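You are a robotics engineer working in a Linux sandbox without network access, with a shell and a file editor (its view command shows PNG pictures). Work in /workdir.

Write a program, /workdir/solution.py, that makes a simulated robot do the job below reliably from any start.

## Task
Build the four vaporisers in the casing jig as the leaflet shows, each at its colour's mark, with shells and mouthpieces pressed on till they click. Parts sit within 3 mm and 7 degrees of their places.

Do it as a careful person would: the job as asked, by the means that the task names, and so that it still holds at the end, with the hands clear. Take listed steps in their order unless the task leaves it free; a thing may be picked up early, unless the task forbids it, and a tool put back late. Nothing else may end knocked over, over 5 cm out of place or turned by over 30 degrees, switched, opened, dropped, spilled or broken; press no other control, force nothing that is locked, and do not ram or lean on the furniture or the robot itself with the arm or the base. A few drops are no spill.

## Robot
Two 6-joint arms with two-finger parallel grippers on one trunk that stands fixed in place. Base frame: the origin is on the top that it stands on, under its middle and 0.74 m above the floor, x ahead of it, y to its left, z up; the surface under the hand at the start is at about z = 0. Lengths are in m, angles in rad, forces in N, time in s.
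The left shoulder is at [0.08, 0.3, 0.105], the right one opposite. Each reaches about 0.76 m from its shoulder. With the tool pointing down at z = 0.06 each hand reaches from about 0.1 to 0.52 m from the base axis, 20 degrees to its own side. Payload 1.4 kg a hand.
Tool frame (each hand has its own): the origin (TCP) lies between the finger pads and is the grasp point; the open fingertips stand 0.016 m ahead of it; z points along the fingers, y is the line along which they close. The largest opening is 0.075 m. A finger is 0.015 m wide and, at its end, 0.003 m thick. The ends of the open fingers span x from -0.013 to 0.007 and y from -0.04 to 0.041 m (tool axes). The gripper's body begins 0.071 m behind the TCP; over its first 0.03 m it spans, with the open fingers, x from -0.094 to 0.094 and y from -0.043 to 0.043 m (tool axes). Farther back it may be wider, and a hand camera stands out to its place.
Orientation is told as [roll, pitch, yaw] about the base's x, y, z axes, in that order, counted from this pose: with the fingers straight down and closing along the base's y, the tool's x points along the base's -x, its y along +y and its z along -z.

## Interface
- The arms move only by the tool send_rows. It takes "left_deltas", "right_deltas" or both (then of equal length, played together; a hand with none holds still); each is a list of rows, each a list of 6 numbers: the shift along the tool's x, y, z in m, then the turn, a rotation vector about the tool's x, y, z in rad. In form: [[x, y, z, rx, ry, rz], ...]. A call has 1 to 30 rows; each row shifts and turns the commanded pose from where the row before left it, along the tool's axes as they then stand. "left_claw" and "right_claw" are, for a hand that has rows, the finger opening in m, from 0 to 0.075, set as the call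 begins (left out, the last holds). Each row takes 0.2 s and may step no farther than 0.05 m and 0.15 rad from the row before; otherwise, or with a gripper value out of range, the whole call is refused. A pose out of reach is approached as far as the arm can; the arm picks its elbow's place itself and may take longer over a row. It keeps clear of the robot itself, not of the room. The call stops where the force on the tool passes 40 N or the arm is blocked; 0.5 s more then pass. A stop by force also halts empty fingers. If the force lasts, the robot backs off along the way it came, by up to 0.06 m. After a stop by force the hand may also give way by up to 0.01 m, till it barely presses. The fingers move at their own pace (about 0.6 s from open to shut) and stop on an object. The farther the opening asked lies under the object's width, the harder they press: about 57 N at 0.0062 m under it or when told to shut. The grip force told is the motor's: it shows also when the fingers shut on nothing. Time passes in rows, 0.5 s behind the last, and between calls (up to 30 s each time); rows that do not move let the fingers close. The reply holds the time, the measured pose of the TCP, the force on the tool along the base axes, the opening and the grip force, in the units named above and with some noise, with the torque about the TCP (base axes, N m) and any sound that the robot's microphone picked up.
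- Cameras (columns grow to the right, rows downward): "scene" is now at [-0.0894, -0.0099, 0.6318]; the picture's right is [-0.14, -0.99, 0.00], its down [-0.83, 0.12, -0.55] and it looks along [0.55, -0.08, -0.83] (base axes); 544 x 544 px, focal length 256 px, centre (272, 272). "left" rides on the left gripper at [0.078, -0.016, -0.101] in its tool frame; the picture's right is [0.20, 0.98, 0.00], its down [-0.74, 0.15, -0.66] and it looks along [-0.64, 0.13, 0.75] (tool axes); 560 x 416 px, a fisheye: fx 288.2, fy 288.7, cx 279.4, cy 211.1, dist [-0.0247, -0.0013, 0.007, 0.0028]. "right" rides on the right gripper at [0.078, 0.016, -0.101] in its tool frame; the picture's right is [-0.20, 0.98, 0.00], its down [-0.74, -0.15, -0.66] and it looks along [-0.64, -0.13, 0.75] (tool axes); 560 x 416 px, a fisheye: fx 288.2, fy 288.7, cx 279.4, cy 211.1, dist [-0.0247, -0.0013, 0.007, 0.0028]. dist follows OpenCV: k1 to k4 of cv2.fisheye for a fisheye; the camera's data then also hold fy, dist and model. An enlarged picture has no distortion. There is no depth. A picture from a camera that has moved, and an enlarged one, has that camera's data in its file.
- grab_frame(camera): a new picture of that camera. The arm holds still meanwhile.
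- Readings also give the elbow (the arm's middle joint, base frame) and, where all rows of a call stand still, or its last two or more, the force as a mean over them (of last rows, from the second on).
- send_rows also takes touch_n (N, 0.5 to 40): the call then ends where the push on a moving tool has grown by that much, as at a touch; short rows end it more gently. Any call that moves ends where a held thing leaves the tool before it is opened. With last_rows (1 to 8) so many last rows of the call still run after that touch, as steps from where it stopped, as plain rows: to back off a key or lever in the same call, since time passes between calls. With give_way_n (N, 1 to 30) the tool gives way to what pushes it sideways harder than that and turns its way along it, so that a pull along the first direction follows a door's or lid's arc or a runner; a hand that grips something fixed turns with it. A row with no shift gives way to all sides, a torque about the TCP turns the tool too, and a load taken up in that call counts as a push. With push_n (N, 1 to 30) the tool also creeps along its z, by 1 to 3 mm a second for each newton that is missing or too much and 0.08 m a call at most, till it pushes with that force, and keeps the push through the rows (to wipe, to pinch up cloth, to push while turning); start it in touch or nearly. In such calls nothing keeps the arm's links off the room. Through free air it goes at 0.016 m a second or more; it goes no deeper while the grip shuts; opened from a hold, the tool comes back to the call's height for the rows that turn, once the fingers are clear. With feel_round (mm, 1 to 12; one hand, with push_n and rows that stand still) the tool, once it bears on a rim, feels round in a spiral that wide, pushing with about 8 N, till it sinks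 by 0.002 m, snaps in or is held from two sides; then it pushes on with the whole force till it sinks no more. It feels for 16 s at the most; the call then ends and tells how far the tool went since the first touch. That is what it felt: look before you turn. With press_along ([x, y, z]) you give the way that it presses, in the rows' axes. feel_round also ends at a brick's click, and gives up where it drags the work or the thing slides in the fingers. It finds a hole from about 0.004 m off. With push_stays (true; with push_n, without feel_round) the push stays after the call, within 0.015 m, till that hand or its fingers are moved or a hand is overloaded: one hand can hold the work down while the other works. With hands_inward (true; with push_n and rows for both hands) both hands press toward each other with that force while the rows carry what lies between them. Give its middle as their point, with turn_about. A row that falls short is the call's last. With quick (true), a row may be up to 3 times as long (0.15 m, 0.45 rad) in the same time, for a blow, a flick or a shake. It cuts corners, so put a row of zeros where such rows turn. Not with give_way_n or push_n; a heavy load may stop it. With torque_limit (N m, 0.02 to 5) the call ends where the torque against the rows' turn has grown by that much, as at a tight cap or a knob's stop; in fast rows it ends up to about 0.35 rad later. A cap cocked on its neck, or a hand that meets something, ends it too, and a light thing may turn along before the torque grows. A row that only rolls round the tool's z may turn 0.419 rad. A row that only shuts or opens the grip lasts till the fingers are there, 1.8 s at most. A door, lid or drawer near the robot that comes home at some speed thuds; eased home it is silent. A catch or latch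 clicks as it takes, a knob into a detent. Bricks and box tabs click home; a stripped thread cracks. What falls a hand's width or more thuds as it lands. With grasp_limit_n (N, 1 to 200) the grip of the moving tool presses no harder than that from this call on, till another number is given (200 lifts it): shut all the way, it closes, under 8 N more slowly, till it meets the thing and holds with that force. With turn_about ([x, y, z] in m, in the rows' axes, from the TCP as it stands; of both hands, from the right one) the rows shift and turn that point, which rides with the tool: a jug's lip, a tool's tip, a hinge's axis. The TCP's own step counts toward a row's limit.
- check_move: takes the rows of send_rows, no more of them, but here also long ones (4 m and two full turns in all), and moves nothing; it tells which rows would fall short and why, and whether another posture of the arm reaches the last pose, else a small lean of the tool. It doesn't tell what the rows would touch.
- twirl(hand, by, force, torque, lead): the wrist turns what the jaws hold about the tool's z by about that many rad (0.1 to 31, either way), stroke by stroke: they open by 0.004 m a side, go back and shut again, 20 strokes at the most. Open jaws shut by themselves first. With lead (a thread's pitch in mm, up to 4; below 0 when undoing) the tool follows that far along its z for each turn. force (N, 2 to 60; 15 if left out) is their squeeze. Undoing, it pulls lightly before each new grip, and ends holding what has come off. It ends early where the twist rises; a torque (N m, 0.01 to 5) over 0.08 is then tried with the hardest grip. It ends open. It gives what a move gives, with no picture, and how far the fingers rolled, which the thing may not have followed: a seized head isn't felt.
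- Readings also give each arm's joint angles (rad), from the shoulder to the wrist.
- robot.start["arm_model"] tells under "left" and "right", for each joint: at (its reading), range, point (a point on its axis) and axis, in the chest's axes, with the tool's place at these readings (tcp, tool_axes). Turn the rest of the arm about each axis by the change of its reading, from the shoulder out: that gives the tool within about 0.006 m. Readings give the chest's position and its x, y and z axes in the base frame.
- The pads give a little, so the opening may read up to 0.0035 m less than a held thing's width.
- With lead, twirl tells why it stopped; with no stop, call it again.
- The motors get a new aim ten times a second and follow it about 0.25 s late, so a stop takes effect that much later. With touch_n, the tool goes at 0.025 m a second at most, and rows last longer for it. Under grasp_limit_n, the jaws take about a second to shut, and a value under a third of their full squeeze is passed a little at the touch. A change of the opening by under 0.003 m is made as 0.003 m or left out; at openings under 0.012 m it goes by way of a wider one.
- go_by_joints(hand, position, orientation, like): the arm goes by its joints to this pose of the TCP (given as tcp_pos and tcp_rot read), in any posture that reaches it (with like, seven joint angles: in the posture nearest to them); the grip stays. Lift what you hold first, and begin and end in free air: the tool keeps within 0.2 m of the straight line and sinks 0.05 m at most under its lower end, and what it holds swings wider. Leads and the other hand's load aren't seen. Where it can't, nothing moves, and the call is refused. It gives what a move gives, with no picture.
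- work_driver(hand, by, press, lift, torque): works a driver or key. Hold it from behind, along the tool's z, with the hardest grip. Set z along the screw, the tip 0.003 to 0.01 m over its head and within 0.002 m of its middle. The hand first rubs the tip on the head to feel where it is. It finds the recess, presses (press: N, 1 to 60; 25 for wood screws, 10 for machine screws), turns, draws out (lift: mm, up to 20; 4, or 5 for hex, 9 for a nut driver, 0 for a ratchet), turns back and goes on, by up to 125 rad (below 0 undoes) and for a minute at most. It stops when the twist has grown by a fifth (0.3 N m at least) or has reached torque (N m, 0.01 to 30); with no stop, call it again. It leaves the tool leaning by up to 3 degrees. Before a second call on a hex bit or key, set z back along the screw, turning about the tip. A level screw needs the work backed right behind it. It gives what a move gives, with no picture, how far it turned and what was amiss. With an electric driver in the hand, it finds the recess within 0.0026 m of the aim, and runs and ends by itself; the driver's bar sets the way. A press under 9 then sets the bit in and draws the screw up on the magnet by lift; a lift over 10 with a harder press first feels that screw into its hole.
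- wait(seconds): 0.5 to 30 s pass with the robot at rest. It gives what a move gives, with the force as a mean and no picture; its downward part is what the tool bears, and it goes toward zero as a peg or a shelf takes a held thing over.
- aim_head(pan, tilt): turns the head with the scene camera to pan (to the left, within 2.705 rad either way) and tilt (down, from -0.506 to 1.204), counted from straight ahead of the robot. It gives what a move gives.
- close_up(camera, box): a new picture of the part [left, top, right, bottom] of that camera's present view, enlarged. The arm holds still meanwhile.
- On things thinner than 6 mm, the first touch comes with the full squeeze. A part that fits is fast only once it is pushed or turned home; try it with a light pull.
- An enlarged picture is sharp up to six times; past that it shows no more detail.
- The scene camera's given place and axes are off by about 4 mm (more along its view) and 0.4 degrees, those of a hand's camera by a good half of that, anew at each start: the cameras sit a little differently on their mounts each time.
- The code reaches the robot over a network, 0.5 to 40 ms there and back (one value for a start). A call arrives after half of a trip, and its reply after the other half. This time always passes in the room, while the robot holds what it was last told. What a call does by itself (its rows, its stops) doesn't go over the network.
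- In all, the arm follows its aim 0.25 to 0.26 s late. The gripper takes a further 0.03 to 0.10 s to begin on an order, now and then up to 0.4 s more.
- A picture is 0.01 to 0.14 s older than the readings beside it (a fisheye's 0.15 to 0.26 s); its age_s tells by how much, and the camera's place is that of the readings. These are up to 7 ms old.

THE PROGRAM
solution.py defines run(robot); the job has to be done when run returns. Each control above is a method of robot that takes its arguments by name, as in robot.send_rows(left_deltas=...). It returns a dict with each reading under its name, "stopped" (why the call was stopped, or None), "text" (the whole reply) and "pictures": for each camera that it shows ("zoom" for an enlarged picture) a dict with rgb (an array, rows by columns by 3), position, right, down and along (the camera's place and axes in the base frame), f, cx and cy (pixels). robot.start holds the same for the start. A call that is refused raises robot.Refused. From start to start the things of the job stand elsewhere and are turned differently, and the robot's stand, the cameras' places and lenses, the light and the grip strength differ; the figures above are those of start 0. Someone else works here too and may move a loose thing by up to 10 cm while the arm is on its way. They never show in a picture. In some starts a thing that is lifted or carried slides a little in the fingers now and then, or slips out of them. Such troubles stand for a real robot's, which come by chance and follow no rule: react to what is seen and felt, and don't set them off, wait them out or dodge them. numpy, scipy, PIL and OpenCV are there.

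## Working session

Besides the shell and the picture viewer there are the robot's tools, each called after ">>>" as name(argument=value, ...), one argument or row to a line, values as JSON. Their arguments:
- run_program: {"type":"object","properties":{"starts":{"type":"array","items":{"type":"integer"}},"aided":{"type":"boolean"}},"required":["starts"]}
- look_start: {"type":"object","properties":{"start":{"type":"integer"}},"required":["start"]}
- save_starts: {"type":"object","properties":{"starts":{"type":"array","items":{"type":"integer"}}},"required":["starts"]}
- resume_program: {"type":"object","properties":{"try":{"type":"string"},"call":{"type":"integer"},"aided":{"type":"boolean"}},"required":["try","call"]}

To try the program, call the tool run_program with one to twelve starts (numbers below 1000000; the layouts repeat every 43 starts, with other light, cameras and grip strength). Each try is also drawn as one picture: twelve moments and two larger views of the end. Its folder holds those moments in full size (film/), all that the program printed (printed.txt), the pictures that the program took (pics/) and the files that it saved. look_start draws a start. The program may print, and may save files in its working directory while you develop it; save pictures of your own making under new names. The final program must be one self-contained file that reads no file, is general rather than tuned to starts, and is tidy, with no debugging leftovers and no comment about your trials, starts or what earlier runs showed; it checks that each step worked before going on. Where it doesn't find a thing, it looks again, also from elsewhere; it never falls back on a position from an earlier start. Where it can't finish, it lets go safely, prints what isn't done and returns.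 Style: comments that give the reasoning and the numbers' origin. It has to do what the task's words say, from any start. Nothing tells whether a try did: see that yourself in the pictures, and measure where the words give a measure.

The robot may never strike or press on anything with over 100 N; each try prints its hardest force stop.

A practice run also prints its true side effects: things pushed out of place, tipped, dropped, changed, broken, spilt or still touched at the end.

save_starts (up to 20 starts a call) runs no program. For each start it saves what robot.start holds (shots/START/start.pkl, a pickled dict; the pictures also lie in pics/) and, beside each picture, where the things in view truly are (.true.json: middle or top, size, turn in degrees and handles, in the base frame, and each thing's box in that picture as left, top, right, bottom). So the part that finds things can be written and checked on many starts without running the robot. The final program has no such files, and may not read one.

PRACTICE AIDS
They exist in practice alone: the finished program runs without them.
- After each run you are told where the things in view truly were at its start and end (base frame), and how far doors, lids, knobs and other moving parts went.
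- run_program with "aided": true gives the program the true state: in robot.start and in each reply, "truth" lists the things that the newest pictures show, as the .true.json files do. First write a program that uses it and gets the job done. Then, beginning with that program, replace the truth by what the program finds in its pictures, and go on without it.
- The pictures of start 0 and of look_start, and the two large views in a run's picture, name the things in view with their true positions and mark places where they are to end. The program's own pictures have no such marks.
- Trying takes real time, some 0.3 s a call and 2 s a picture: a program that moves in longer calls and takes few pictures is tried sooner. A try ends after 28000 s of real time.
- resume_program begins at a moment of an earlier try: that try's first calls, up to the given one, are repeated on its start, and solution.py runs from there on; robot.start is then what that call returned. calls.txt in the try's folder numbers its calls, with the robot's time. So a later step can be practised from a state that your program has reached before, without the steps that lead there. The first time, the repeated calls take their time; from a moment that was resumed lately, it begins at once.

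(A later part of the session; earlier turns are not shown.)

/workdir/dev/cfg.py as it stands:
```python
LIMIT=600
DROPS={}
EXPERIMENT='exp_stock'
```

View /tmp/m.png

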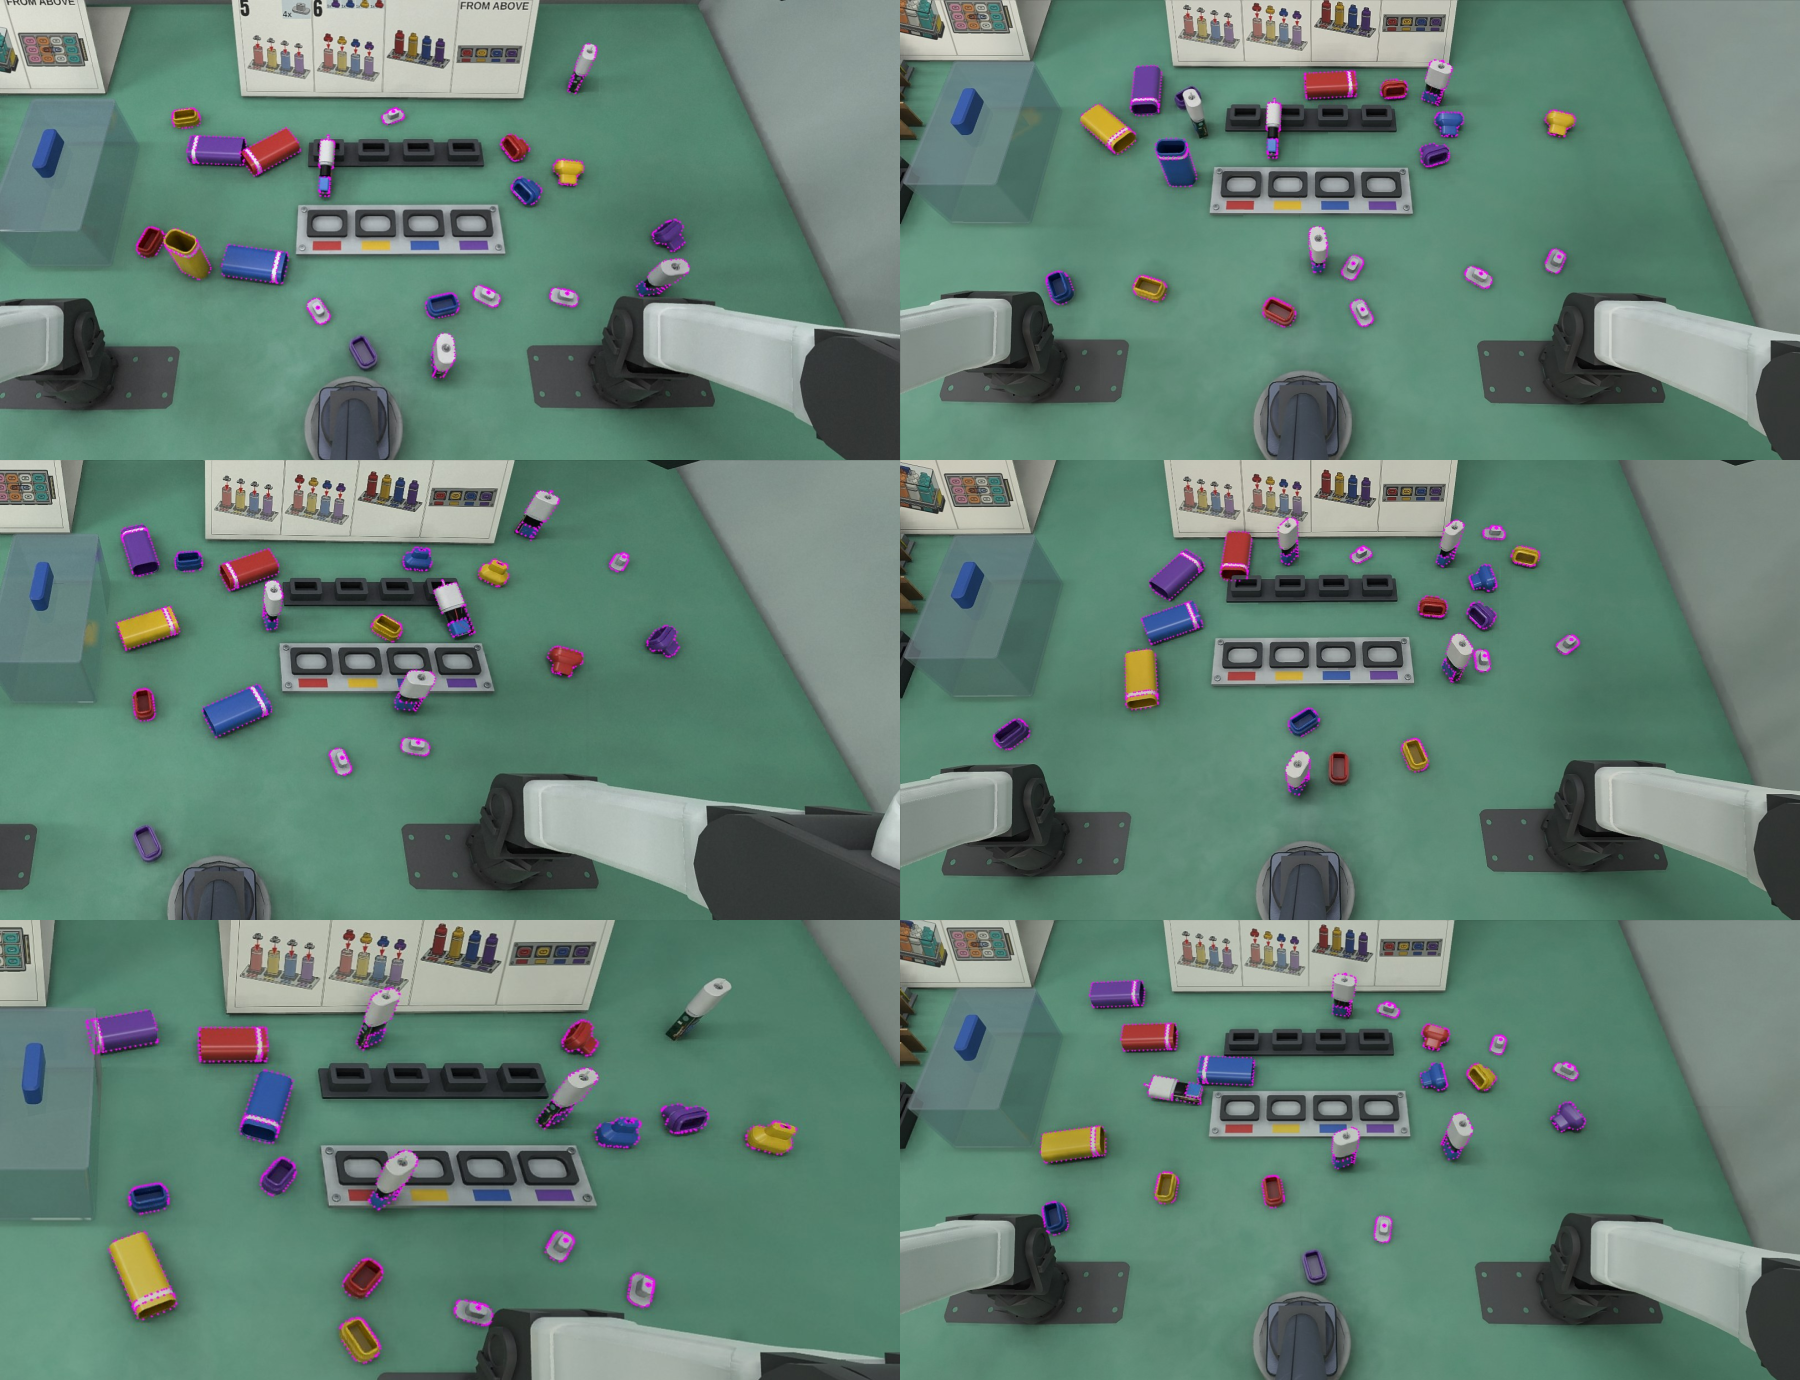

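```bash
cd /workdir && grep -E "found top seal|scene; missing" runs/018_start3/dev.txt | tail -12; ls -d runs/*start3 runs/*start46; tail -3 runs/018_start3/printed.txt; printf 'LIMIT=9000\nDROPS={}\n' > dev/cfg.py; cp dev/stub.py solution.py; cat dev/stub.py; cp -r src hist/src_2240; cat src/g_plan.py
```

```text
1277 2142    #188 scene; missing ['top seal']
1282 2151    #189 scene; missing ['top seal']
1288 2160    #190 scene; missing ['top seal']
1295 2168    #191 scene; missing ['top seal']
1304 2177    #192 scene; missing ['top seal']
1312 2187    #193 scene; missing ['top seal']
1317 2193    #194 scene; missing ['top seal']
1322 2203    #195 scene; missing ['top seal']
1329 2213    #196 scene; missing ['top seal']
1340 2225    #197 scene; missing ['top seal']
1349 2236    #198 scene; missing ['top seal']
1481 2507    #219 scene; missing ['top seal']
runs/004_start3
runs/007_start3
runs/015_start3
runs/018_start3
runs/020_start3
Looking again: no top seal that is still needed can be found.
Looking again: no top seal that is still needed can be found.
Not done: purple from its top seal on.
import sys; sys.path[:0]=['/workdir/src','/workdir/dev']
import traceback, devlog as dev, j_job
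def force_drops(chances):
    """practice: let go of parts in mid-carry, to exercise the recovery"""
    import numpy as np
    rng=np.random.default_rng(dev.start_number()); follow=j_job.Arm.follow; left=dict(chances)
    def dropping(arm,path,opening=None):
        if arm.held and len(path)>6 and left.get(arm.held.kind.name,0)>0 and rng.random()<0.5:
            left[arm.held.kind.name]-=1; k=int(rng.integers(2,len(path)-2)); follow(arm,path[:k])
            part,arm.held=arm.held,None; arm.send([arm.aim,arm.aim],arm.read('gripper_width')+0.012)
            part.lose(j_job.apply(arm.tool@arm.in_hand,part.shape.centre)); dev.say('FORCED DROP',part.last_seen)
            raise j_job.Trouble(f'the {part.name} was dropped on purpose')
        follow(arm,path,opening)
    j_job.Arm.follow=dropping
def run(robot):
    robot=dev.begin(robot)
    try:
        if dev.start_number() in dev.CFG.get('DROPS',{}): force_drops(dev.CFG['DROPS'][dev.start_number()])
        if dev.CFG.get('RESUME'): __import__(dev.CFG['EXPERIMENT']).run(*dev.resume())
        elif dev.CFG.get('EXPERIMENT'): __import__(dev.CFG['EXPERIMENT']).run(robot)
        else: j_job.run(robot)
    except dev.OverTime: dev.say('OVER TIME'); print('over time')
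    except Exception: dev.say(traceback.format_exc()); print(traceback.format_exc()[-600:])
from f_arm import *  # DEV


# ---------------------------------------------------------------------------
# Planning: the robot as balls, routes between postures, and the choice of grips.
# ---------------------------------------------------------------------------
def finger_balls():
    """Balls (x, y, z, radius) that fill one finger; y counts from the opening."""
    sections, balls = np.array(FINGER[::-1], float).T, []
    for z, count in ((14.5, 4), (11, 5), (6, 5), (0, 5), (-8, 5), (-18, 5), (-30, 5), (-43, 5), (-58, 6)):
        x0, x1, y0, y1 = (np.interp(z, sections[0], column) for column in sections[1:])
        r = (y1 - y0) / 2
        balls += [(x, y0 + r, z, r) for x in np.linspace(x0 + r, x1 - r, count)]
    # The corners that meet the bench first when the hand leans.
    return np.array(balls + [(-8.4, 1.4, 15, 1), (6, 1.4, 15, 1), (6, 2, 8, 1.5), (-89, 12, -57, 7)]) * MM


FINGER_BALLS = finger_balls()
# The gripper's body and motor, and the camera on its strut (y as for the right hand).
BODY_BALLS = np.array([(x, y, -86, 22) for x in (-76, -45, -13) for y in (-26, 0, 26)]
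                      + [(-44, 0, -128, 34), (20, 4, -113, 15), (50, 10, -113, 15), (84, 18, -110, 19)]) * MM
# Link, and a ball in its frame. These and the following are fitted to where check_move finds the
# robot in its own way. The first five are turret and upper arm; the wrist begins with the tenth.
LINK_BALLS = [(0, (13, 0, -4), 59), (1, (0, 0, 41), 50), (1, (0, 0, 97), 40), (1, (0, 0, 145), 45), (1, (0, 0, 205), 48),
              (2, (0, 0, 0), 55), (2, (-55, 0, 20), 50), (2, (-57, 0, 90), 47), (2, (-58, 0, 165), 43),
              (3, (-3, 0, 6), 54), (3, (-40, 0, 60), 34), (3, (-75, 0, 80), 31), (4, (-3, 0, -7), 34)]
# The head's pole leans back from its foot between the arms.
POLE_BALLS = np.array([(0, 0, 22, 60), (-100, 0, 650, 90)] + [(39 - 0.4 * z, 0, z, 30 + z / 40) for z in range(65, 600, 35)]) * MM
# An arm's foot looks like a post on a thin plate, but is solid over the whole plate.
FOOT_BALLS = np.array([(60, 300 * side + y, 39, 47) for side in (1, -1) for y in (-72, 0, 72)]) * MM
FEET = [Thing("foot", Shape([block(MIXED, 0, 68, 72, 204)], spacing=1), shift(0.06, 0.3 * side)) for side in (1, -1)]
FAR = 40 * MM  # more room than this counts as free


def hand_balls(opening, side):
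    """The hand's balls in the tool's frame, for one opening or a stack of them."""
    finger = FINGER_BALLS + np.asarray(opening)[..., None, None] / 2 * [0, 1, 0, 0]
    body = np.broadcast_to(BODY_BALLS * [1, -side, 1, 1], finger.shape[:-2] + BODY_BALLS.shape)
    return np.concatenate([finger, finger * [1, -1, 1, 1], body], -2)


def placed(T, balls):
    """Balls moved by stacks of poses."""
    P = balls[..., :3] @ np.swapaxes(T[..., :3, :3], -1, -2) + T[..., None, :3, 3]
    return np.concatenate([P, np.broadcast_to(balls[..., 3:], P.shape[:-1] + (1,))], -1)


def arm_balls(foot, Q, hand):
    frames = link_frames(foot, Q)
    links = [placed(frames[link], np.array([[*at, r]]) * MM) for link, at, r in LINK_BALLS]
    return np.concatenate(links + [placed(frames[-1], hand)], -2)


def room_among(things, balls):
    """How far each ball is from the nearest thing, up to FAR."""
    flat = balls.reshape(-1, 4)
    P, r = np.ascontiguousarray(flat[:, :3]), flat[:, 3]
    room = np.full(len(P), FAR)
    if len(P) and things:
        reach = cdist([t.middle for t in things], P) - r
        for thing, distance in zip(things, reach):
            near = np.flatnonzero(distance < thing.shape.radius + FAR)
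            if len(near):
                distance = thing.shape.distance(apply(inv(thing.T), P[near])) - r[near]
                room[near] = np.minimum(room[near], distance)
    return room.reshape(balls.shape[:-1])


class Space:
    """What one arm has to keep clear of while the other is parked."""

    def __init__(self, arm, other, things, floor=0.0):
        self.arm, self.things, self.floor = arm, list(things), floor
        self.robot = np.vstack([FOOT_BALLS, POLE_BALLS, arm_balls(other.foot, PARKED, BODY_BALLS)])

    def from_robot(self, balls, slimmer=0.0):
        """How far the arm is from the rest of the robot, and its hand from its own upper arm. The balls
        overlap by 8 mm or so before anything meets."""
        P, r = balls[..., :3], balls[..., 3] - slimmer * (balls[..., 3] > 12 * MM)
        apart = (cdist(P.reshape(-1, 3), self.robot[:, :3]) - self.robot[:, 3]).min(1).reshape(r.shape) - r
        fold = np.linalg.norm(P[..., 9:, None, :] - P[..., None, :5, :], axis=-1) - r[..., 9:, None] - balls[..., None, :5, 3]
        return np.minimum(apart[..., 2:].min(-1), fold.min((-1, -2))) + 8 * MM

    def rooms(self, Q, opening, load=None):
        """For each posture, the room to things and the room over the bench.

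        `load` is the held shape with its pose in the tool's frame.
        """
        arm, hand = self.arm, hand_balls(opening, self.arm.side)
        # The robot's own guard goes by its readings, and takes all but the fingers for slimmer.
        as_read = arm_balls(arm.read_foot, arm.as_read(Q), hand)
        fingers = as_read[..., len(LINK_BALLS):-len(BODY_BALLS), :]
        guard = np.minimum(self.from_robot(as_read, 5 * MM), room_among(FEET, fingers).min(-1))
        if load is not None:
            points = apply(load[1], load[0].points[::len(load[0].points) // 70])
            hand = np.vstack([hand, np.c_[points, np.full(len(points), MM)]])
        balls = arm_balls(arm.foot, Q, hand)
        # Guard and feet are known to some 6 mm, and the robot is asked before each move. So that
        # much overlap still counts as a last bit of room.
        unsure = np.minimum(guard, room_among(FEET, balls[..., 2:, :]).min(-1))
        room = np.min([room_among(self.things, balls[..., 2:, :]).min(-1), self.from_robot(balls),
                       np.maximum(unsure, 1.8 * MM + 0.1 * unsure), arm.from_barred(Q) / 2], axis=0)
        return room, (balls[..., 5:, 2] - balls[..., 5:, 3]).min(-1) - self.floor

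    def room(self, Q, opening, load=None):
        return np.minimum(*self.rooms(Q, opening, load))

    def route(self, start, goal, opening, load, rng):
        """Postures, one per row, from start to goal; the rows are short where room is scarce."""
        ends = np.array([start, goal])
        end_room = np.maximum(self.room(ends, opening, load), MM)
        raised = joints_for(self.arm.foot, np.array([shift(z=z) @ T for T in link_frames(self.arm.foot, ends)[-1]
                                                     for z in (0.02, 0.045, 0.08, 0.13)]))
        edges = {}

        def edge(a, b):
            key = a.tobytes() + b.tobytes()
            if key not in edges:
                Q = np.linspace(a, b, 2 + int(norm((b - a) * REACH) / (12 * MM)))
                edges[key] = Q, self.room(Q, opening, load)
            return edges[key]

        # Corners are cut and the arm trails by some mm, so 25 mm is asked for, less near the ends.
        for care, count in ((1, 30), (1, 70), (0.6, 70), (0.3, 120)):
            share = rng.choice([0, 1, *rng.random(3)], (4 * count, 1))
            picks = start + share * (goal - start) + [0, -0.2, -0.15, 0, 0, 0] \
                + rng.normal(size=(4 * count, 6)) * 0.3 * rng.random((4 * count, 1)) ** 0.5 * count / 50
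            picks = np.vstack([raised, picks, PARKED])
            picks = picks[np.isfinite(self.arm.strain(picks))]
            nodes = np.vstack([ends, picks[self.room(picks, opening, load) > 0.7 * care * end_room.min()][:count]])
            length = cdist(nodes * REACH, nodes * REACH) + 0.04
            for _ in range(3 * count):
                total, before = dijkstra(length, indices=1, return_predecessors=True)
                if np.isinf(total[0]):
                    break
                stops = [0]
                while stops[-1] != 1:
                    stops.append(before[stops[-1]])
                for i, j in zip(stops, stops[1:]):
                    Q, room = edge(nodes[i], nodes[j])
                    away = cdist(Q * REACH, ends * REACH)
                    need = care * np.minimum((0.7 * end_room + 0.25 * away).min(1), 25 * MM)
                    if ((room < need) & (away.min(1) > 8 * MM)).any():
                        length[i, j] = length[j, i] = np.inf
                        break
                else:
                    legs = [edge(nodes[i], nodes[j]) for i, j in zip(stops, stops[1:])]
                    return self.timed(np.vstack([leg[0] for leg in legs]), np.concatenate([leg[1] for leg in legs]))
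        raise Trouble(f"no free way for the {self.arm.hand} arm")

    def timed(self, Q, room):
        """A densely sampled way as rows, each within the interface's limits."""
        T = link_frames(self.arm.foot, Q)[-1]
        turn = Rotation.from_matrix(np.swapaxes(T[:-1, :3, :3], 1, 2) @ T[1:, :3, :3]).magnitude()
        rows = np.max([np.linalg.norm(np.diff(T[:, :3, 3], axis=0), axis=1) / 0.046, turn / 0.14,
                       np.linalg.norm(np.diff(Q, axis=0) * REACH, axis=1)
                       / np.clip(1.6 * room[1:], 14 * MM, 64 * MM)], axis=0)
        clock = np.r_[0, np.cumsum(rows + 1e-9)]
        ticks = np.linspace(0, clock[-1], int(np.ceil(clock[-1])) + 1)[1:]
        return np.array([np.interp(ticks, clock, q) for q in Q.T]).T

    def vantages(self, point, distances, rng, count=2500):
        """Free postures from which the hand's camera sees the point beyond the fingers. Near an arm's
        foot there are few; then a flatter, farther view will do, with the point off the picture's middle."""
        arm, found = self.arm, np.zeros((0, 6))
        for bold in (0, 0.5, 1, 1, 1):
            sight = -unit(rng.normal(size=(count, 3)) * [1, 1, 0] * (0.5 + 0.4 * bold) + UP)
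            right = unit(np.cross(sight, rng.normal(size=(count, 3))))
            C = np.zeros((count, 4, 4)) + np.eye(4)
            # The fingers fill the picture's lower half, so the point is kept some 18 degrees above its middle.
            turns = (rng.uniform(-1, 1, (count, 3)) * [10, 30, 0] * bold - [18, 0, 0]) * DEG
            C[:, :3, :3] = np.stack([right, np.cross(sight, right), sight], -1) @ Rotation.from_rotvec(turns).as_matrix()
            C[:, :3, 3] = point - sight * rng.uniform(distances[0], distances[1] + 0.1 * bold, (count, 1))
            Q = joints_for(arm.foot, C @ inv(arm.mount))
            keep = np.flatnonzero(arm.strain(Q) < 0.3 + 0.6 * bold)[:200]
            Q, eye = Q[keep], C[keep, :3, 3]
            ray = point + np.linspace(0.2, 0.9, 12)[:, None, None] * (eye - point)
            clear = room_among(self.things, np.dstack([ray, np.zeros(ray.shape[:2])])).min(0) > 10 * MM
            robot = np.vstack([self.robot[len(FOOT_BALLS):], arm_balls(arm.foot, PARKED, BODY_BALLS)[:1]])
            clear &= (np.linalg.norm(ray[:, :, None] - robot[:, :3], axis=-1) > robot[:, 3] - 10 * MM).all((0, 2))
            if clear.any():
                found = np.vstack([found, Q[clear][self.room(Q[clear], arm.opening) > 22 * MM]])
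            if len(found) >= 12:
                break
        return found


TIP = FINGER[0][0] * MM  # the fingertips, ahead of the TCP
BACK = 32 * MM  # from this far back the hand looks at a part, and so far it withdraws
LIFT = 25 * MM
HOVER = 14 * MM  # over what a part goes onto, the hand first looks from this height
SPARES = ((7 * MM, 0.0), (4 * MM, 0.25), (2.2 * MM, 0.9))  # room between finger and part, and its cost


def lifted(tool, by, cornered):
    """The tool raised with what it has gripped. Out of a corner it leaves by the way that it came, if that is steep."""
    return np.where(cornered & (tool[..., 2:3, 2:3] < -0.7), tool @ shift(z=-by), shift(z=by) @ tool)


class Grips:
    """Ways to hold a part: poses G of the tool in the part's frame, the widths between the jaws,
    the heights in the part that they close on, and what each costs."""

    def __init__(self, G, width, height, cost):
        self.G, self.width, self.height, self.cost = G, width, height, cost
        self.lean = np.arccos(np.clip(-G[:, 2, 2], -1, 1))
        self.family = np.unique(G[:, :3, :3].round(3).reshape(-1, 9) + 0.0, axis=0, return_inverse=True)[1].ravel()
        self.balls = placed(G, hand_balls(width, 1))

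    def plus(self, G, width, height):
        """These and, last, a grip that a hand has now but that cannot be taken anew."""
        return Grips(np.r_[self.G, [G]], np.r_[self.width, width], np.r_[self.height, height], np.r_[self.cost, np.inf])


@functools.lru_cache
def grips_of(kind, slants=(0,), offsets=(0,)):
    """A hold is (axis that the fingers close along, width, heights of its middle, cost, bites),
    a bite being how far the tips pass that middle. The tool may come from any side about the axis.
    With a slant, in degrees about the part's z, they close on its rounded corners instead; with an
    offset, in mm, beside its middle."""
    holds = {CAP: [(1, 24, [7.5], -0.4, [0.5]), (0, 38, [7.5], 0, [0.5]),
                   (1, 19.5, [14.5], 1.4, [1, 0]), (0, 33.7, [14.5], 1.8, [1, 0])],
             CORE: [(1, 18.4, [57, 63], 0, [8, 4, 1.5]), (0, 31.6, [57, 63], 0.4, [8, 4, 1.5])],
             SHELL: [(1, 24, [60, 48, 36], 0, [7, 3]), (0, 38, [60, 66, 48, 36], 0.4, [7, 3])],
             SEAL: [(1, 9.6, [10.5], 0, [4, 2, 0.5]), (0, 16, [10.5], 0.4, [4, 2, 0.5]),
                    (0, 32.2, [1.5], 1, [2.5, 1])],
             MOUTHPIECE: [(1, 10.4, [26.8], 0, [4, 2]), (0, 23, [24.5], 2, [4, 2]),
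                          (0, 38, [9], 0.3, [6, 4, 2]), (1, 24, [9], 0.5, [2, 0.5])]}
    found, shape = [], next(iter(kind.shapes.values()))
    for (axis, width, heights, cost, bites), slant, offset in itertools.product(holds[kind], slants, offsets):
        if slant and axis:
            continue
        corners = next(p for p in shape.pieces if p.span[0] < heights[0] * MM < p.span[1]).corners / MM
        width += np.ptp(corners @ rz(slant * DEG)[:, axis]) - np.ptp(corners[:, axis])
        cost += bool(slant) * (1 + abs(slant) / 60) + abs(offset) / 5
        beside = offset * MM * rz(slant * DEG)[:, 1 - axis]
        for height, bite, angle, flip in itertools.product(heights, bites, np.arange(-180, 180, 6) * DEG, (1, -1)):
            y = flip * rz(slant * DEG)[:, axis]
            z = -rot(y * angle) @ UP
            G = pose(np.array([np.cross(y, z), y, z]).T, beside + height * MM * UP + (bite * MM - TIP) * z)
            # Fingers that go 1 mm too deep must still not meet a wider piece of the part.
            balls = placed(G @ shift(z=MM), hand_balls((width + 0.8) * MM, 1))
            if (shape.distance(balls[:, :3]) > balls[:, 3]).all():
                shallow = 0.8 * (max(bites) - bite) / max(max(bites) - min(bites), 1)
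                found.append((G, width * MM, height * MM, cost + shallow + 0.02 * abs(height - heights[0])))
    return Grips(*(np.array(column) for column in zip(*found)))


class Move:
    """One carry: which arm takes the part with which grip, and in which pose it lets it go.

    `rest` is the pose that the part then settles in on the bench, None if it is built in.
    """

    def __init__(self, cost=np.inf, planner=None, arm=None, grip=0, target=None, release=0.0, rest=None):
        self.cost, self.arm, self.target, self.rest = cost, arm, target, rest
        self.begun = False  # the part stands on its seat already, and is not to be lifted
        if planner:
            self.part, self.cornered, grips = planner.part, planner.cornered, planner.grips
            self.G, self.width, self.height = grips.G[grip], grips.width[grip], grips.height[grip]
            self.opening, self.release = self.width + 2 * planner.picks[arm][1][grip], self.width + 2 * release


def cheapest(moves):
    return min(moves, key=lambda move: move.cost, default=Move())


class Planner:
    """Chooses grips and, where one grip will not do, places to set the part down between them.

    Costs come as one number for each grip, inf where that grip cannot be had.
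    """

    REGRIP = 1.5  # the cost of setting a part down and taking it again

    def __init__(self, arms, things, part, zone, taken=None):
        """Where a hand already holds the part, `taken` is the move that it took it with."""
        self.arms, self.part, self.zone, self.grips = arms, part, zone, grips_of(part.kind)
        self.holder = next((arm for arm in arms if arm.held is part), None)
        if self.holder:
            self.grips = self.grips.plus(inv(self.holder.in_hand), taken.width, taken.height)
        self.things = [t for t in things if t is not part]
        self.jig = next(t for t in things if t.shape is JIG)
        self.spaces = {arm: Space(arm, other, self.things) for arm, other in zip(arms, arms[::-1])}
        self.cornered = False
        self.picks = self.ways_to_pick()
        # Close to a wall or to an arm's foot, worse grips will have to do.
        for cost, offsets in ((2.5, (0,)), (4, (0, -4, 4))):
            if self.cheapest_pick() > cost:
                self.grips, self.cornered = grips_of(part.kind, (0, -15, 15, -30, 30, -45, 45), offsets), True
                self.picks = self.ways_to_pick()

    def above_bench(self, T):
        balls = self.grips.balls
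        return (balls[..., :3] @ T[2, :3] + T[2, 3] - balls[..., 3]).min(-1) > 1.2 * MM

    def rate(self, arm, T, wanted=True, rise=LIFT, cornered=False):
        """The cost of each wanted grip on the part at T, and the spare opening that it has there."""
        cost, spare = np.full(len(self.grips.G), np.inf), np.zeros(len(self.grips.G))
        index = np.flatnonzero(wanted & self.above_bench(T))
        tool = T @ self.grips.G[index]
        stops = [tool, tool @ shift(z=-BACK / 3), tool @ shift(z=-BACK), lifted(tool, rise / 2, cornered), lifted(tool, rise, cornered)]
        Q = joints_for(arm.foot, np.array(stops))
        strain = arm.strain(Q).max(0)
        again = np.isfinite(strain)
        for extra, price in SPARES:
            index, Q, strain = index[again], Q[:, again], strain[again]
            if len(index) == 0:
                break
            room, floor = (r.min(0) for r in self.spaces[arm].rooms(Q, self.grips.width[index] + 2 * extra))
            now = (price + strain + 2 * ramp(-room, -7 * MM, -MM) ** 2 + 2 * ramp(-room, -2 * MM, -1.2 * MM)
                   + 0.5 * ramp(-floor, -3 * MM, -MM))
            better = (room > 1.2 * MM) & (floor > MM) & (now < cost[index])
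            cost[index[better]], spare[index[better]] = now[better], extra
            again = (room < 7 * MM) & (room > -8 * MM)
        return cost, spare

    def ways_to_pick(self):
        """For each arm, the cost of each grip on the part as it is, and the spare opening for it."""
        picks, G = {}, self.grips.G
        for arm in self.arms:
            if self.holder:
                picks[arm] = np.where(np.isinf(self.grips.cost) & (arm is self.holder), 0, np.inf), np.zeros(len(G))
                continue
            cost, spare = self.rate(arm, self.part.T, cornered=self.cornered)
            for failed in (grip for hand, grip in self.part.failed if hand is arm):
                cost += 1.5 * ramp((G[:, :3, :3] * failed[:3, :3]).sum((1, 2)), 2.6, 3)  # like it within 37 degrees
            picks[arm] = cost + self.grips.cost, spare
        return picks

    def cheapest_pick(self):
        return min(cost.min() for cost, _ in self.picks.values())

    def can_pick(self):
        return np.isfinite(self.cheapest_pick())

    def builds(self, seats):
        """(arm, seat, costs, spares) for each arm and each way round that the part may sit."""
        kind, builds = self.part.kind, []
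        # Fingers that hold a mouthpiece by its body land on the shell's rim before it has clicked.
        wanted = (self.grips.lean < kind.lean) & (self.grips.height > kind.clicks * (kind.lips[-1] + 10 * MM))
        for arm, T in itertools.product(self.arms, seats):
            cost, spare = self.rate(arm, shift(z=kind.drop) @ T, wanted, kind.rise + HOVER)
            # The wrist is soft: a push goes straight down only if the wrist stands over the part.
            wrist = levers(link_frames(arm.foot, joints_for(arm.foot, T @ self.grips.G)), T[:3, 3])[:, 3:, 2]
            builds.append((arm, T, cost + np.nan_to_num(wrist ** 2).sum(1) / kind.lever ** 2, spare))
        return builds

    def spots(self):
        """Free places on the bench, the roomiest first, with what each costs."""
        xy = np.stack(np.meshgrid(np.arange(0.1, 0.48, 0.015), np.arange(-0.5, 0.5, 0.015)), -1).reshape(-1, 2)
        xy = xy[[self.zone((x, y, 0), 40 * MM) for x, y in xy]]
        room = room_among(self.things, np.c_[xy, np.full(len(xy), 5 * MM), np.full(len(xy), 28 * MM)])
        chosen = []
        for i in np.argsort(-room, kind="stable")[:(room > 0).sum()]:
            if np.linalg.norm(xy[chosen] - xy[i], axis=1).min(initial=1) > 0.05:
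                chosen.append(i)
        # Short carries are the safer ones.
        way = sum(np.linalg.norm(xy[chosen] - t.middle[:2], axis=1) for t in (self.part, self.jig))
        return xy[chosen], 0.6 * (1 - room[chosen] / FAR) + 0.7 * (way - norm((self.part.middle - self.jig.middle)[:2]))

    def places(self):
        """Poses to let the part go in, the poses that it then comes to rest in, and their costs."""
        kind, shape, found = self.part.kind, self.part.shape, []
        xy, prices = self.spots()
        # Where it has no room to be turned, it can be carried off just as it lies.
        rests = [R @ rz(turn) for R, _ in kind.rests for turn in (0, np.pi)[:1 + kind.symmetric]]
        now = max(rests, key=lambda R: R[2] @ self.part.T[2, :3])
        new = all(R[2] @ now[2] < 0.99 for R, _, _ in kind.ways_down)
        for R, tilt, price in kind.ways_down + [(now, 0.0, 1.0)] * new:
            held, down = resting(shape, rx(tilt) @ R, np.zeros(2)), resting(shape, R, np.zeros(2))
            down[:2, 3] += (apply(held, shape.corners) - apply(down, shape.corners))[np.argmin(shape.corners @ held[2, :3]), :2] * [0, 1]
            for (x, y), extra in zip(xy, prices):
                for yaw in np.arange(0, 360, 30) * DEG:
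                    T = pose(rz(yaw), (x, y, 0))
                    found.append((T @ held, T @ down, price + extra))
        return [np.array(column) for column in zip(*found)]

    def table(self, arm, places):
        """The cost of each grip at each of many places, with no look at the things around.

        Grips that differ only by some millimetres along the part are reckoned as one.
        """
        table = np.full((len(places), len(self.grips.G)), np.inf, np.float32)
        tilts = np.round(places[:, 2, :3], 3)
        for tilt in np.unique(tilts, axis=0):
            rows = np.flatnonzero((tilts == tilt).all(1))
            usable = np.flatnonzero(self.above_bench(places[rows[0]]))
            _, first, same = np.unique(self.grips.family[usable], return_index=True, return_inverse=True)
            tool = places[rows, None] @ self.grips.G[usable[first]]
            strain = arm.strain(joints_for(arm.foot, np.array([tool, tool @ shift(z=-BACK)]))).max(0)
            table[np.ix_(rows, usable)] = strain[:, same]
        return table

    def by_way_of(self, builds=None, away_from=()):
        """The best move to a free place, with what it costs to go on from there to the `builds`."""
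        held, down, price = self.places
        price = price + self.REGRIP + sum(6 * ramp(-np.linalg.norm((down[:, :3, 3] - P)[:, :2], axis=1), -0.17, -0.1)
                                          for P in away_from)
        puts = {arm: self.table(arm, held) for arm in self.arms}
        onward, after = {}, 0.0
        if builds:
            takes = {arm: self.table(arm, down) + self.grips.cost for arm in self.arms}
            onward = {arm: np.min([cost for a, _, cost, _ in builds if a is arm], axis=0) for arm in self.arms}
            for further in (True, True, False):  # it may have to be set down twice more
                after = np.min([(takes[arm] + onward[arm]).min(1) for arm in self.arms], axis=0)
                if further:
                    onward = {arm: np.minimum(onward[arm], (puts[arm] + (price + after + 1)[:, None]).min(0))
                              for arm in self.arms}
        hoped = np.min([(puts[arm] + self.picks[arm][0]).min(1) for arm in self.arms], axis=0) + price + after
        best = Move()
        for tried in range(80):
            k = hoped.argmin()
            if hoped[k] >= best.cost - 0.2 or (tried > 10 and np.isfinite(best.cost)):
                break
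            rest = np.inf if builds else 0
            for arm, cost in onward.items():
                hope = takes[arm][k] + cost
                wanted = np.isfinite(hope) & (hope <= np.sort(hope)[50])
                rest = min(rest, (self.rate(arm, down[k], wanted)[0] + self.grips.cost + cost).min())
            for arm in self.arms if np.isfinite(rest) else ():
                cost = self.picks[arm][0]
                hope = puts[arm][k] + cost
                put, release = self.rate(arm, held[k], np.isfinite(hope) & (hope <= np.sort(hope)[50]))
                total = cost + put + price[k] + rest
                i = total.argmin()
                best = cheapest([best, Move(total[i], self, arm, i, held[k], release[i], down[k])])
            # What was wrong with this place is likely to be wrong with its neighbours, too.
            hoped += 0.15 * (np.linalg.norm(held[:, :3, 3] - held[k, :3, 3], axis=1) < 0.04)
            hoped[k] = np.inf
        return best

    def straight_in(self, builds):
        """The best move that builds the part in with one grip."""
        moves = []
        for arm, T, cost, release in builds:
            total = self.picks[arm][0] + cost
            i = total.argmin()
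            moves.append(Move(total[i], self, arm, i, T, release[i]))
        return cheapest(moves)

    def to_seat(self, seats):
        """The first move of the best way to build the part in; its cost is inf if there is none."""
        if not self.can_pick():
            return Move()
        builds = self.builds(seats)
        move = self.straight_in(builds)
        if move.cost > self.REGRIP + 1 and any(np.isfinite(cost).any() for _, _, cost, _ in builds):
            return cheapest([move, self.by_way_of(builds)])
        return move

    def aside(self, seats, away_from=()):
        """The best move to a free place; if it can be, one from which the part can be built in later."""
        if not self.can_pick():
            return Move()
        move = self.by_way_of(self.builds(seats), away_from)
        return move if np.isfinite(move.cost) else self.by_way_of(None, away_from)ls: cannot access 'runs/*start46': No such file or directory
```

```bash
cd /workdir && grep -E "found top seal|scene; missing" runs/020_start3/dev.txt | tail -4
```

```text
(no output)
```

>>> run_program(
  starts=[59,54,46,49,51,17],
)

```text
start 59: the program ran to its end; ended at 1451 s after 1122 calls; force stops 1, the hardest at 40 N; side effects: none; picture: runs/029_start59/film.png
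truly, at the start (base frame, m): red end cap middle [0.259, 0.191, 0.009], turned -86.0 degrees; padded core middle [0.49, -0.106, 0.04], turned -111.0 degrees; top seal middle [0.264, -0.344, 0.007], turned 119.0 degrees; yellow end cap middle [0.319, 0.201, 0.009], turned 170.0 degrees; padded core middle [0.235, -0.215, 0.04], turned 51.0 degrees; top seal middle [0.219, 0.062, 0.007], turned -51.0 degrees; blue end cap middle [0.157, 0.055, 0.009], turned -131.0 degrees; padded core middle [0.352, -0.017, 0.04], turned 114.0 degrees; top seal middle [0.358, 0.038, 0.007], turned 26.0 degrees; purple end cap middle [0.233, 0.262, 0.009], turned 177.0 degrees; padded core middle [0.309, -0.242, 0.04], turned 106.0 degrees; top seal middle [0.309, -0.188, 0.007], turned 60.0 degrees; red shell middle [0.409, 0.147, 0.012], turned -124.0 degrees; red mouthpiece middle [0.448, -0.213, 0.01], turned -163.0 degrees; yellow shell middle [0.311, 0.292, 0.012], turned 73.0 degrees; yellow mouthpiece middle [0.46, -0.283, 0.01], turned 148.0 degrees
truly, at the end (base frame, m): red end cap middle [0.303, 0.083, 0.015], turned -91.0 degrees; padded core middle [0.303, 0.084, 0.049], turned -91.0 degrees; yellow end cap middle [0.303, 0.021, 0.015], turned 91.0 degrees; padded core middle [0.303, -0.041, 0.049], turned -90.0 degrees; top seal middle [0.303, -0.041, 0.087], turned -91.0 degrees; blue end cap middle [0.303, -0.041, 0.015], turned -90.0 degrees; padded core middle [0.303, 0.022, 0.049], turned -89.0 degrees; top seal middle [0.303, 0.084, 0.087], turned -91.0 degrees; purple end cap middle [0.303, -0.103, 0.015], turned 90.0 degrees; padded core middle [0.302, -0.103, 0.049], turned -90.0 degrees; top seal middle [0.303, -0.103, 0.087], turned 91.0 degrees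; red shell middle [0.303, 0.083, 0.053], turned 89.0 degrees; red mouthpiece middle [0.303, 0.083, 0.1], turned -90.0 degrees; yellow shell middle [0.303, 0.021, 0.053], turned -89.0 degrees; yellow mouthpiece middle [0.303, 0.021, 0.1], turned 92.0 degrees; blue shell middle [0.303, -0.041, 0.053], turned -90.0 degrees
Looking again: the red end cap slipped out of the left hand.
Looking again: the core slipped out of the right hand.
Looking again: the yellow mouthpiece slipped out of the right hand.
Looking again: the blue mouthpiece slipped out of the right hand.
Looking again: the blue mouthpiece slipped out of the right hand.
All four vaporisers are built.

start 54: the program ran to its end; ended at 2049 s after 1290 calls; force stops 0; side effects: none; picture: runs/029_start54/film.png
truly, at the start (base frame, m): red end cap middle [0.153, 0.065, 0.009], turned -164.0 degrees; padded core middle [0.31, 0.252, 0.04], turned -91.0 degrees; top seal middle [0.097, 0.062, 0.007], turned 79.0 degrees; yellow end cap middle [0.432, -0.008, 0.009], turned 30.0 degrees; padded core middle [0.378, -0.279, 0.04], turned -88.0 degrees; top seal middle [0.286, -0.407, 0.007], turned -67.0 degrees; blue end cap middle [0.001, 0.212, 0.009], turned -103.0 degrees; padded core middle [0.104, -0.149, 0.04], turned -117.0 degrees; top seal middle [0.133, 0.002, 0.007], turned -163.0 degrees; purple end cap middle [0.182, -0.085, 0.009], turned 51.0 degrees; padded core middle [0.18, -0.233, 0.04], turned 6.0 degrees; top seal middle [0.114, -0.05, 0.007], turned 136.0 degrees; red shell middle [0.395, 0.18, 0.012], turned -26.0 degrees; red mouthpiece middle [0.435, -0.221, 0.01], turned 114.0 degrees; yellow shell middle [0.199, 0.195, 0.012], turned -5.0 degrees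; yellow mouthpiece middle [0.327, -0.211, 0.01], turned 55.0 degrees
truly, at the end (base frame, m): red end cap middle [0.253, 0.083, 0.015], turned 90.0 degrees; top seal middle [0.253, 0.021, 0.087], turned 89.0 degrees; padded core middle [0.253, 0.02, 0.049], turned -91.0 degrees; top seal middle [0.253, -0.041, 0.087], turned 88.0 degrees; blue end cap middle [0.253, -0.041, 0.015], turned -90.0 degrees; padded core middle [0.253, -0.042, 0.049], turned -90.0 degrees; top seal middle [0.253, 0.084, 0.087], turned 90.0 degrees; purple end cap middle [0.253, -0.103, 0.015], turned 90.0 degrees; padded core middle [0.253, -0.102, 0.049], turned -90.0 degrees; top seal middle [0.253, -0.102, 0.087], turned 90.0 degrees; red shell middle [0.253, 0.083, 0.053], turned 91.0 degrees; red mouthpiece middle [0.253, 0.083, 0.1], turned -89.0 degrees; yellow shell middle [0.253, 0.021, 0.053], turned -92.0 degrees; yellow mouthpiece middle [0.253, 0.021, 0.1], turned 87.0 degrees; blue shell middle [0.253, -0.041, 0.053], turned 90.0 degrees; blue mouthpiece middle [0.253, -0.041, 0.1], turned -90.0 degrees
Looking again: no free way for the left arm.
Looking again: no free way for the left arm.
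Looking again: no free way for the left arm.
Looking again: no free way for the left arm.
Looking again: the purple shell is not where it was seen.
Looking again: the purple mouthpiece slipped out of the right hand.
Looking again: the purple mouthpiece is not where it was seen.
Looking again: the red mouthpiece slipped out of the left hand.
Looking again: no mouthpiece that is still needed can be found.
Looking again: no mouthpiece that is still needed can be found.
Looking again: no mouthpiece that is still needed can be gripped.
Not done: purple from its mouthpiece on.

start 46: the program ran to its end; ended at 1148 s after 977 calls; force stops 0; side effects: none; picture: runs/029_start46/film.png
truly, at the start (base frame, m): red end cap middle [0.242, 0.093, 0.009], turned -170.0 degrees; padded core middle [0.368, -0.067, 0.04], turned 11.0 degrees; top seal middle [0.474, -0.571, 0.007], turned 142.0 degrees; yellow end cap middle [0.356, -0.221, 0.009], turned -128.0 degrees; padded core middle [0.531, -0.452, 0.04], turned 55.0 degrees; blue end cap middle [0.473, 0.044, 0.009], turned -82.0 degrees; padded core middle [0.379, -0.308, 0.021], turned -71.0 degrees; top seal middle [0.187, -0.231, 0.007], turned -100.0 degrees; purple end cap middle [0.072, 0.077, 0.009], turned -153.0 degrees; padded core middle [0.242, -0.228, 0.04], turned -95.0 degrees; top seal middle [0.168, -0.141, 0.007], turned -164.0 degrees; red shell middle [0.453, -0.041, 0.012], turned -156.0 degrees; red mouthpiece middle [0.301, -0.438, 0.01], turned -110.0 degrees; yellow shell middle [0.353, 0.094, 0.012], turned 22.0 degrees; yellow mouthpiece middle [0.446, -0.383, 0.015], turned -124.0 degrees; blue shell middle [0.231, -0.021, 0.012], turned 26.0 degrees
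truly, at the end (base frame, m): red end cap middle [0.303, -0.117, 0.015], turned -91.0 degrees; padded core middle [0.303, -0.179, 0.049], turned -90.0 degrees; top seal middle [0.303, -0.179, 0.087], turned -90.0 degrees; yellow end cap middle [0.303, -0.179, 0.015], turned -90.0 degrees; padded core middle [0.303, -0.241, 0.049], turned -90.0 degrees; top seal middle [0.303, -0.303, 0.087], turned 88.0 degrees; blue end cap middle [0.303, -0.241, 0.015], turned -90.0 degrees; padded core middle [0.303, -0.303, 0.049], turned -91.0 degrees; top seal middle [0.303, -0.241, 0.087], turned -90.0 degrees; padded core middle [0.303, -0.117, 0.049], turned -91.0 degrees; top seal middle [0.303, -0.117, 0.087], turned -91.0 degrees; red shell middle [0.303, -0.117, 0.053], turned 89.0 degrees; red mouthpiece middle [0.303, -0.117, 0.1], turned -92.0 degrees; yellow shell middle [0.303, -0.179, 0.053], turned -90.0 degrees; yellow mouthpiece middle [0.303, -0.179, 0.1], turned -90.0 degrees; blue shell middle [0.303, -0.241, 0.053], turned 90.0 degrees
Looking again: the blue shell slipped out of the right hand.
Looking again: the purple mouthpiece slipped out of the right hand.
All four vaporisers are built.

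start 49: the program ran to its end; ended at 1442 s after 1009 calls; force stops 0; side effects: none; picture: runs/029_start49/film.png
truly, at the start (base frame, m): red end cap middle [0.163, 0.208, 0.009], turned -56.0 degrees; padded core middle [0.159, 0.116, 0.009], turned -71.0 degrees; top seal middle [0.302, -0.189, 0.007], turned 53.0 degrees; yellow end cap middle [0.098, 0.145, 0.009], turned -92.0 degrees; padded core middle [0.406, -0.15, 0.009], turned -153.0 degrees; top seal middle [-0.001, -0.194, 0.007], turned -3.0 degrees; blue end cap middle [0.304, 0.353, 0.009], turned 66.0 degrees; padded core middle [0.238, -0.359, 0.04], turned 49.0 degrees; top seal middle [0.457, -0.26, 0.007], turned -141.0 degrees; purple end cap middle [0.152, 0.049, 0.009], turned 95.0 degrees; padded core middle [0.124, 0.0, 0.04], turned -7.0 degrees; top seal middle [0.121, -0.137, 0.007], turned -177.0 degrees; red shell middle [0.402, 0.19, 0.012], turned 26.0 degrees; red mouthpiece middle [0.367, -0.148, 0.01], turned 144.0 degrees; yellow shell middle [0.284, 0.256, 0.012], turned 96.0 degrees; yellow mouthpiece middle [0.283, -0.285, 0.015], turned -124.0 degrees
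truly, at the end (base frame, m): red end cap middle [0.253, 0.133, 0.015], turned -89.0 degrees; padded core middle [0.253, 0.009, 0.049], turned -89.0 degrees; top seal middle [0.253, 0.072, 0.087], turned 90.0 degrees; yellow end cap middle [0.253, 0.071, 0.015], turned -90.0 degrees; padded core middle [0.253, -0.052, 0.049], turned -89.0 degrees; blue end cap middle [0.253, 0.009, 0.015], turned 91.0 degrees; top seal middle [0.253, 0.009, 0.087], turned -89.0 degrees; purple end cap middle [0.253, -0.053, 0.015], turned 90.0 degrees; padded core middle [0.253, 0.133, 0.049], turned -89.0 degrees; red shell middle [0.253, 0.133, 0.053], turned -89.0 degrees; red mouthpiece middle [0.253, 0.133, 0.1], turned 91.0 degrees; yellow shell middle [0.253, 0.071, 0.053], turned -90.0 degrees; yellow mouthpiece middle [0.253, 0.071, 0.1], turned -90.0 degrees; blue shell middle [0.253, 0.009, 0.053], turned 91.0 degrees; blue mouthpiece middle [0.253, 0.009, 0.1], turned 92.0 degrees; purple shell middle [0.253, -0.053, 0.053], turned 91.0 degrees
All four vaporisers are built.

start 51: the program ran to its end; ended at 1232 s after 998 calls; force stops 0; side effects: none; picture: runs/029_start51/film.png
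truly, at the start (base frame, m): red end cap middle [0.183, 0.168, 0.009], turned -37.0 degrees; padded core middle [0.136, 0.035, 0.04], turned 28.0 degrees; top seal middle [0.263, -0.283, 0.007], turned -50.0 degrees; yellow end cap middle [0.359, -0.16, 0.009], turned 169.0 degrees; padded core middle [0.156, 0.093, 0.04], turned -23.0 degrees; top seal middle [0.149, -0.024, 0.007], turned 51.0 degrees; blue end cap middle [0.285, 0.171, 0.009], turned -14.0 degrees; padded core middle [0.244, 0.081, 0.04], turned 99.0 degrees; top seal middle [0.355, 0.069, 0.007], turned 180.0 degrees; purple end cap middle [0.145, -0.081, 0.009], turned -39.0 degrees; padded core middle [0.078, -0.159, 0.04], turned 126.0 degrees; top seal middle [0.132, -0.132, 0.007], turned -16.0 degrees; red shell middle [0.36, 0.126, 0.037], turned -74.0 degrees; red mouthpiece middle [0.444, -0.234, 0.01], turned -162.0 degrees; yellow shell middle [0.276, 0.239, 0.037], turned -85.0 degrees; yellow mouthpiece middle [0.422, -0.401, 0.01], turned -174.0 degrees
truly, at the end (base frame, m): red end cap middle [0.303, 0.083, 0.015], turned -90.0 degrees; padded core middle [0.303, 0.021, 0.049], turned -89.0 degrees; top seal middle [0.303, -0.041, 0.087], turned 89.0 degrees; yellow end cap middle [0.303, 0.021, 0.015], turned -89.0 degrees; padded core middle [0.304, 0.084, 0.049], turned -89.0 degrees; top seal middle [0.303, 0.021, 0.087], turned 92.0 degrees; blue end cap middle [0.303, -0.041, 0.015], turned -90.0 degrees; padded core middle [0.303, -0.104, 0.049], turned -91.0 degrees; top seal middle [0.303, 0.083, 0.087], turned 92.0 degrees; purple end cap middle [0.303, -0.103, 0.015], turned 89.0 degrees; top seal middle [0.303, -0.103, 0.087], turned 88.0 degrees; red shell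 middle [0.303, 0.083, 0.053], turned -90.0 degrees; red mouthpiece middle [0.303, 0.083, 0.1], turned -89.0 degrees; yellow shell middle [0.303, 0.021, 0.053], turned -88.0 degrees; yellow mouthpiece middle [0.303, 0.021, 0.1], turned 92.0 degrees; blue shell middle [0.303, -0.041, 0.053], turned -90.0 degrees
Looking again: the yellow mouthpiece does not go home.
All four vaporisers are built.

start 17: the program ran to its end; ended at 1237 s after 1019 calls; force stops 0; side effects: none; picture: runs/029_start17/film.png
truly, at the start (base frame, m): red end cap middle [0.182, -0.2, 0.009], turned 137.0 degrees; padded core middle [0.266, -0.23, 0.046], turned -55.0 degrees; top seal middle [0.107, -0.523, 0.007], turned -37.0 degrees; yellow end cap middle [0.123, -0.188, 0.009], turned 27.0 degrees; padded core middle [0.479, -0.251, 0.04], turned 119.0 degrees; top seal middle [0.172, -0.457, 0.007], turned 154.0 degrees; blue end cap middle [0.269, -0.001, 0.009], turned 103.0 degrees; padded core middle [0.493, -0.606, 0.04], turned 123.0 degrees; top seal middle [0.218, -0.395, 0.007], turned -39.0 degrees; purple end cap middle [0.294, -0.131, 0.009], turned -38.0 degrees; padded core middle [0.369, -0.427, 0.04], turned 116.0 degrees; top seal middle [0.15, -0.297, 0.007], turned 73.0 degrees; red shell middle [0.465, -0.094, 0.012], turned 0.0 degrees; red mouthpiece middle [0.473, -0.487, 0.01], turned -37.0 degrees; yellow shell middle [0.183, 0.006, 0.012], turned -68.0 degrees; yellow mouthpiece middle [0.338, -0.641, 0.015], turned -111.0 degrees
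truly, at the end (base frame, m): red end cap middle [0.303, -0.217, 0.015], turned 89.0 degrees; padded core middle [0.303, -0.341, 0.049], turned -90.0 degrees; top seal middle [0.303, -0.218, 0.087], turned 88.0 degrees; yellow end cap middle [0.303, -0.279, 0.015], turned -91.0 degrees; padded core middle [0.303, -0.278, 0.049], turned -91.0 degrees; top seal middle [0.303, -0.278, 0.087], turned -92.0 degrees; blue end cap middle [0.303, -0.341, 0.015], turned -90.0 degrees; padded core middle [0.303, -0.403, 0.049], turned -90.0 degrees; top seal middle [0.303, -0.34, 0.087], turned 90.0 degrees; purple end cap middle [0.303, -0.403, 0.015], turned 90.0 degrees; padded core middle [0.303, -0.217, 0.049], turned -92.0 degrees; top seal middle [0.303, -0.403, 0.087], turned -91.0 degrees; red shell middle [0.303, -0.217, 0.053], turned 88.0 degrees; red mouthpiece middle [0.303, -0.217, 0.1], turned -93.0 degrees; yellow shell middle [0.303, -0.279, 0.053], turned -90.0 degrees; yellow mouthpiece middle [0.303, -0.279, 0.1], turned 89.0 degrees
Looking again: the purple shell slipped out of the right hand.
Looking again: the top seal does not sit in the fingers as it should.
All four vaporisers are built.
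```

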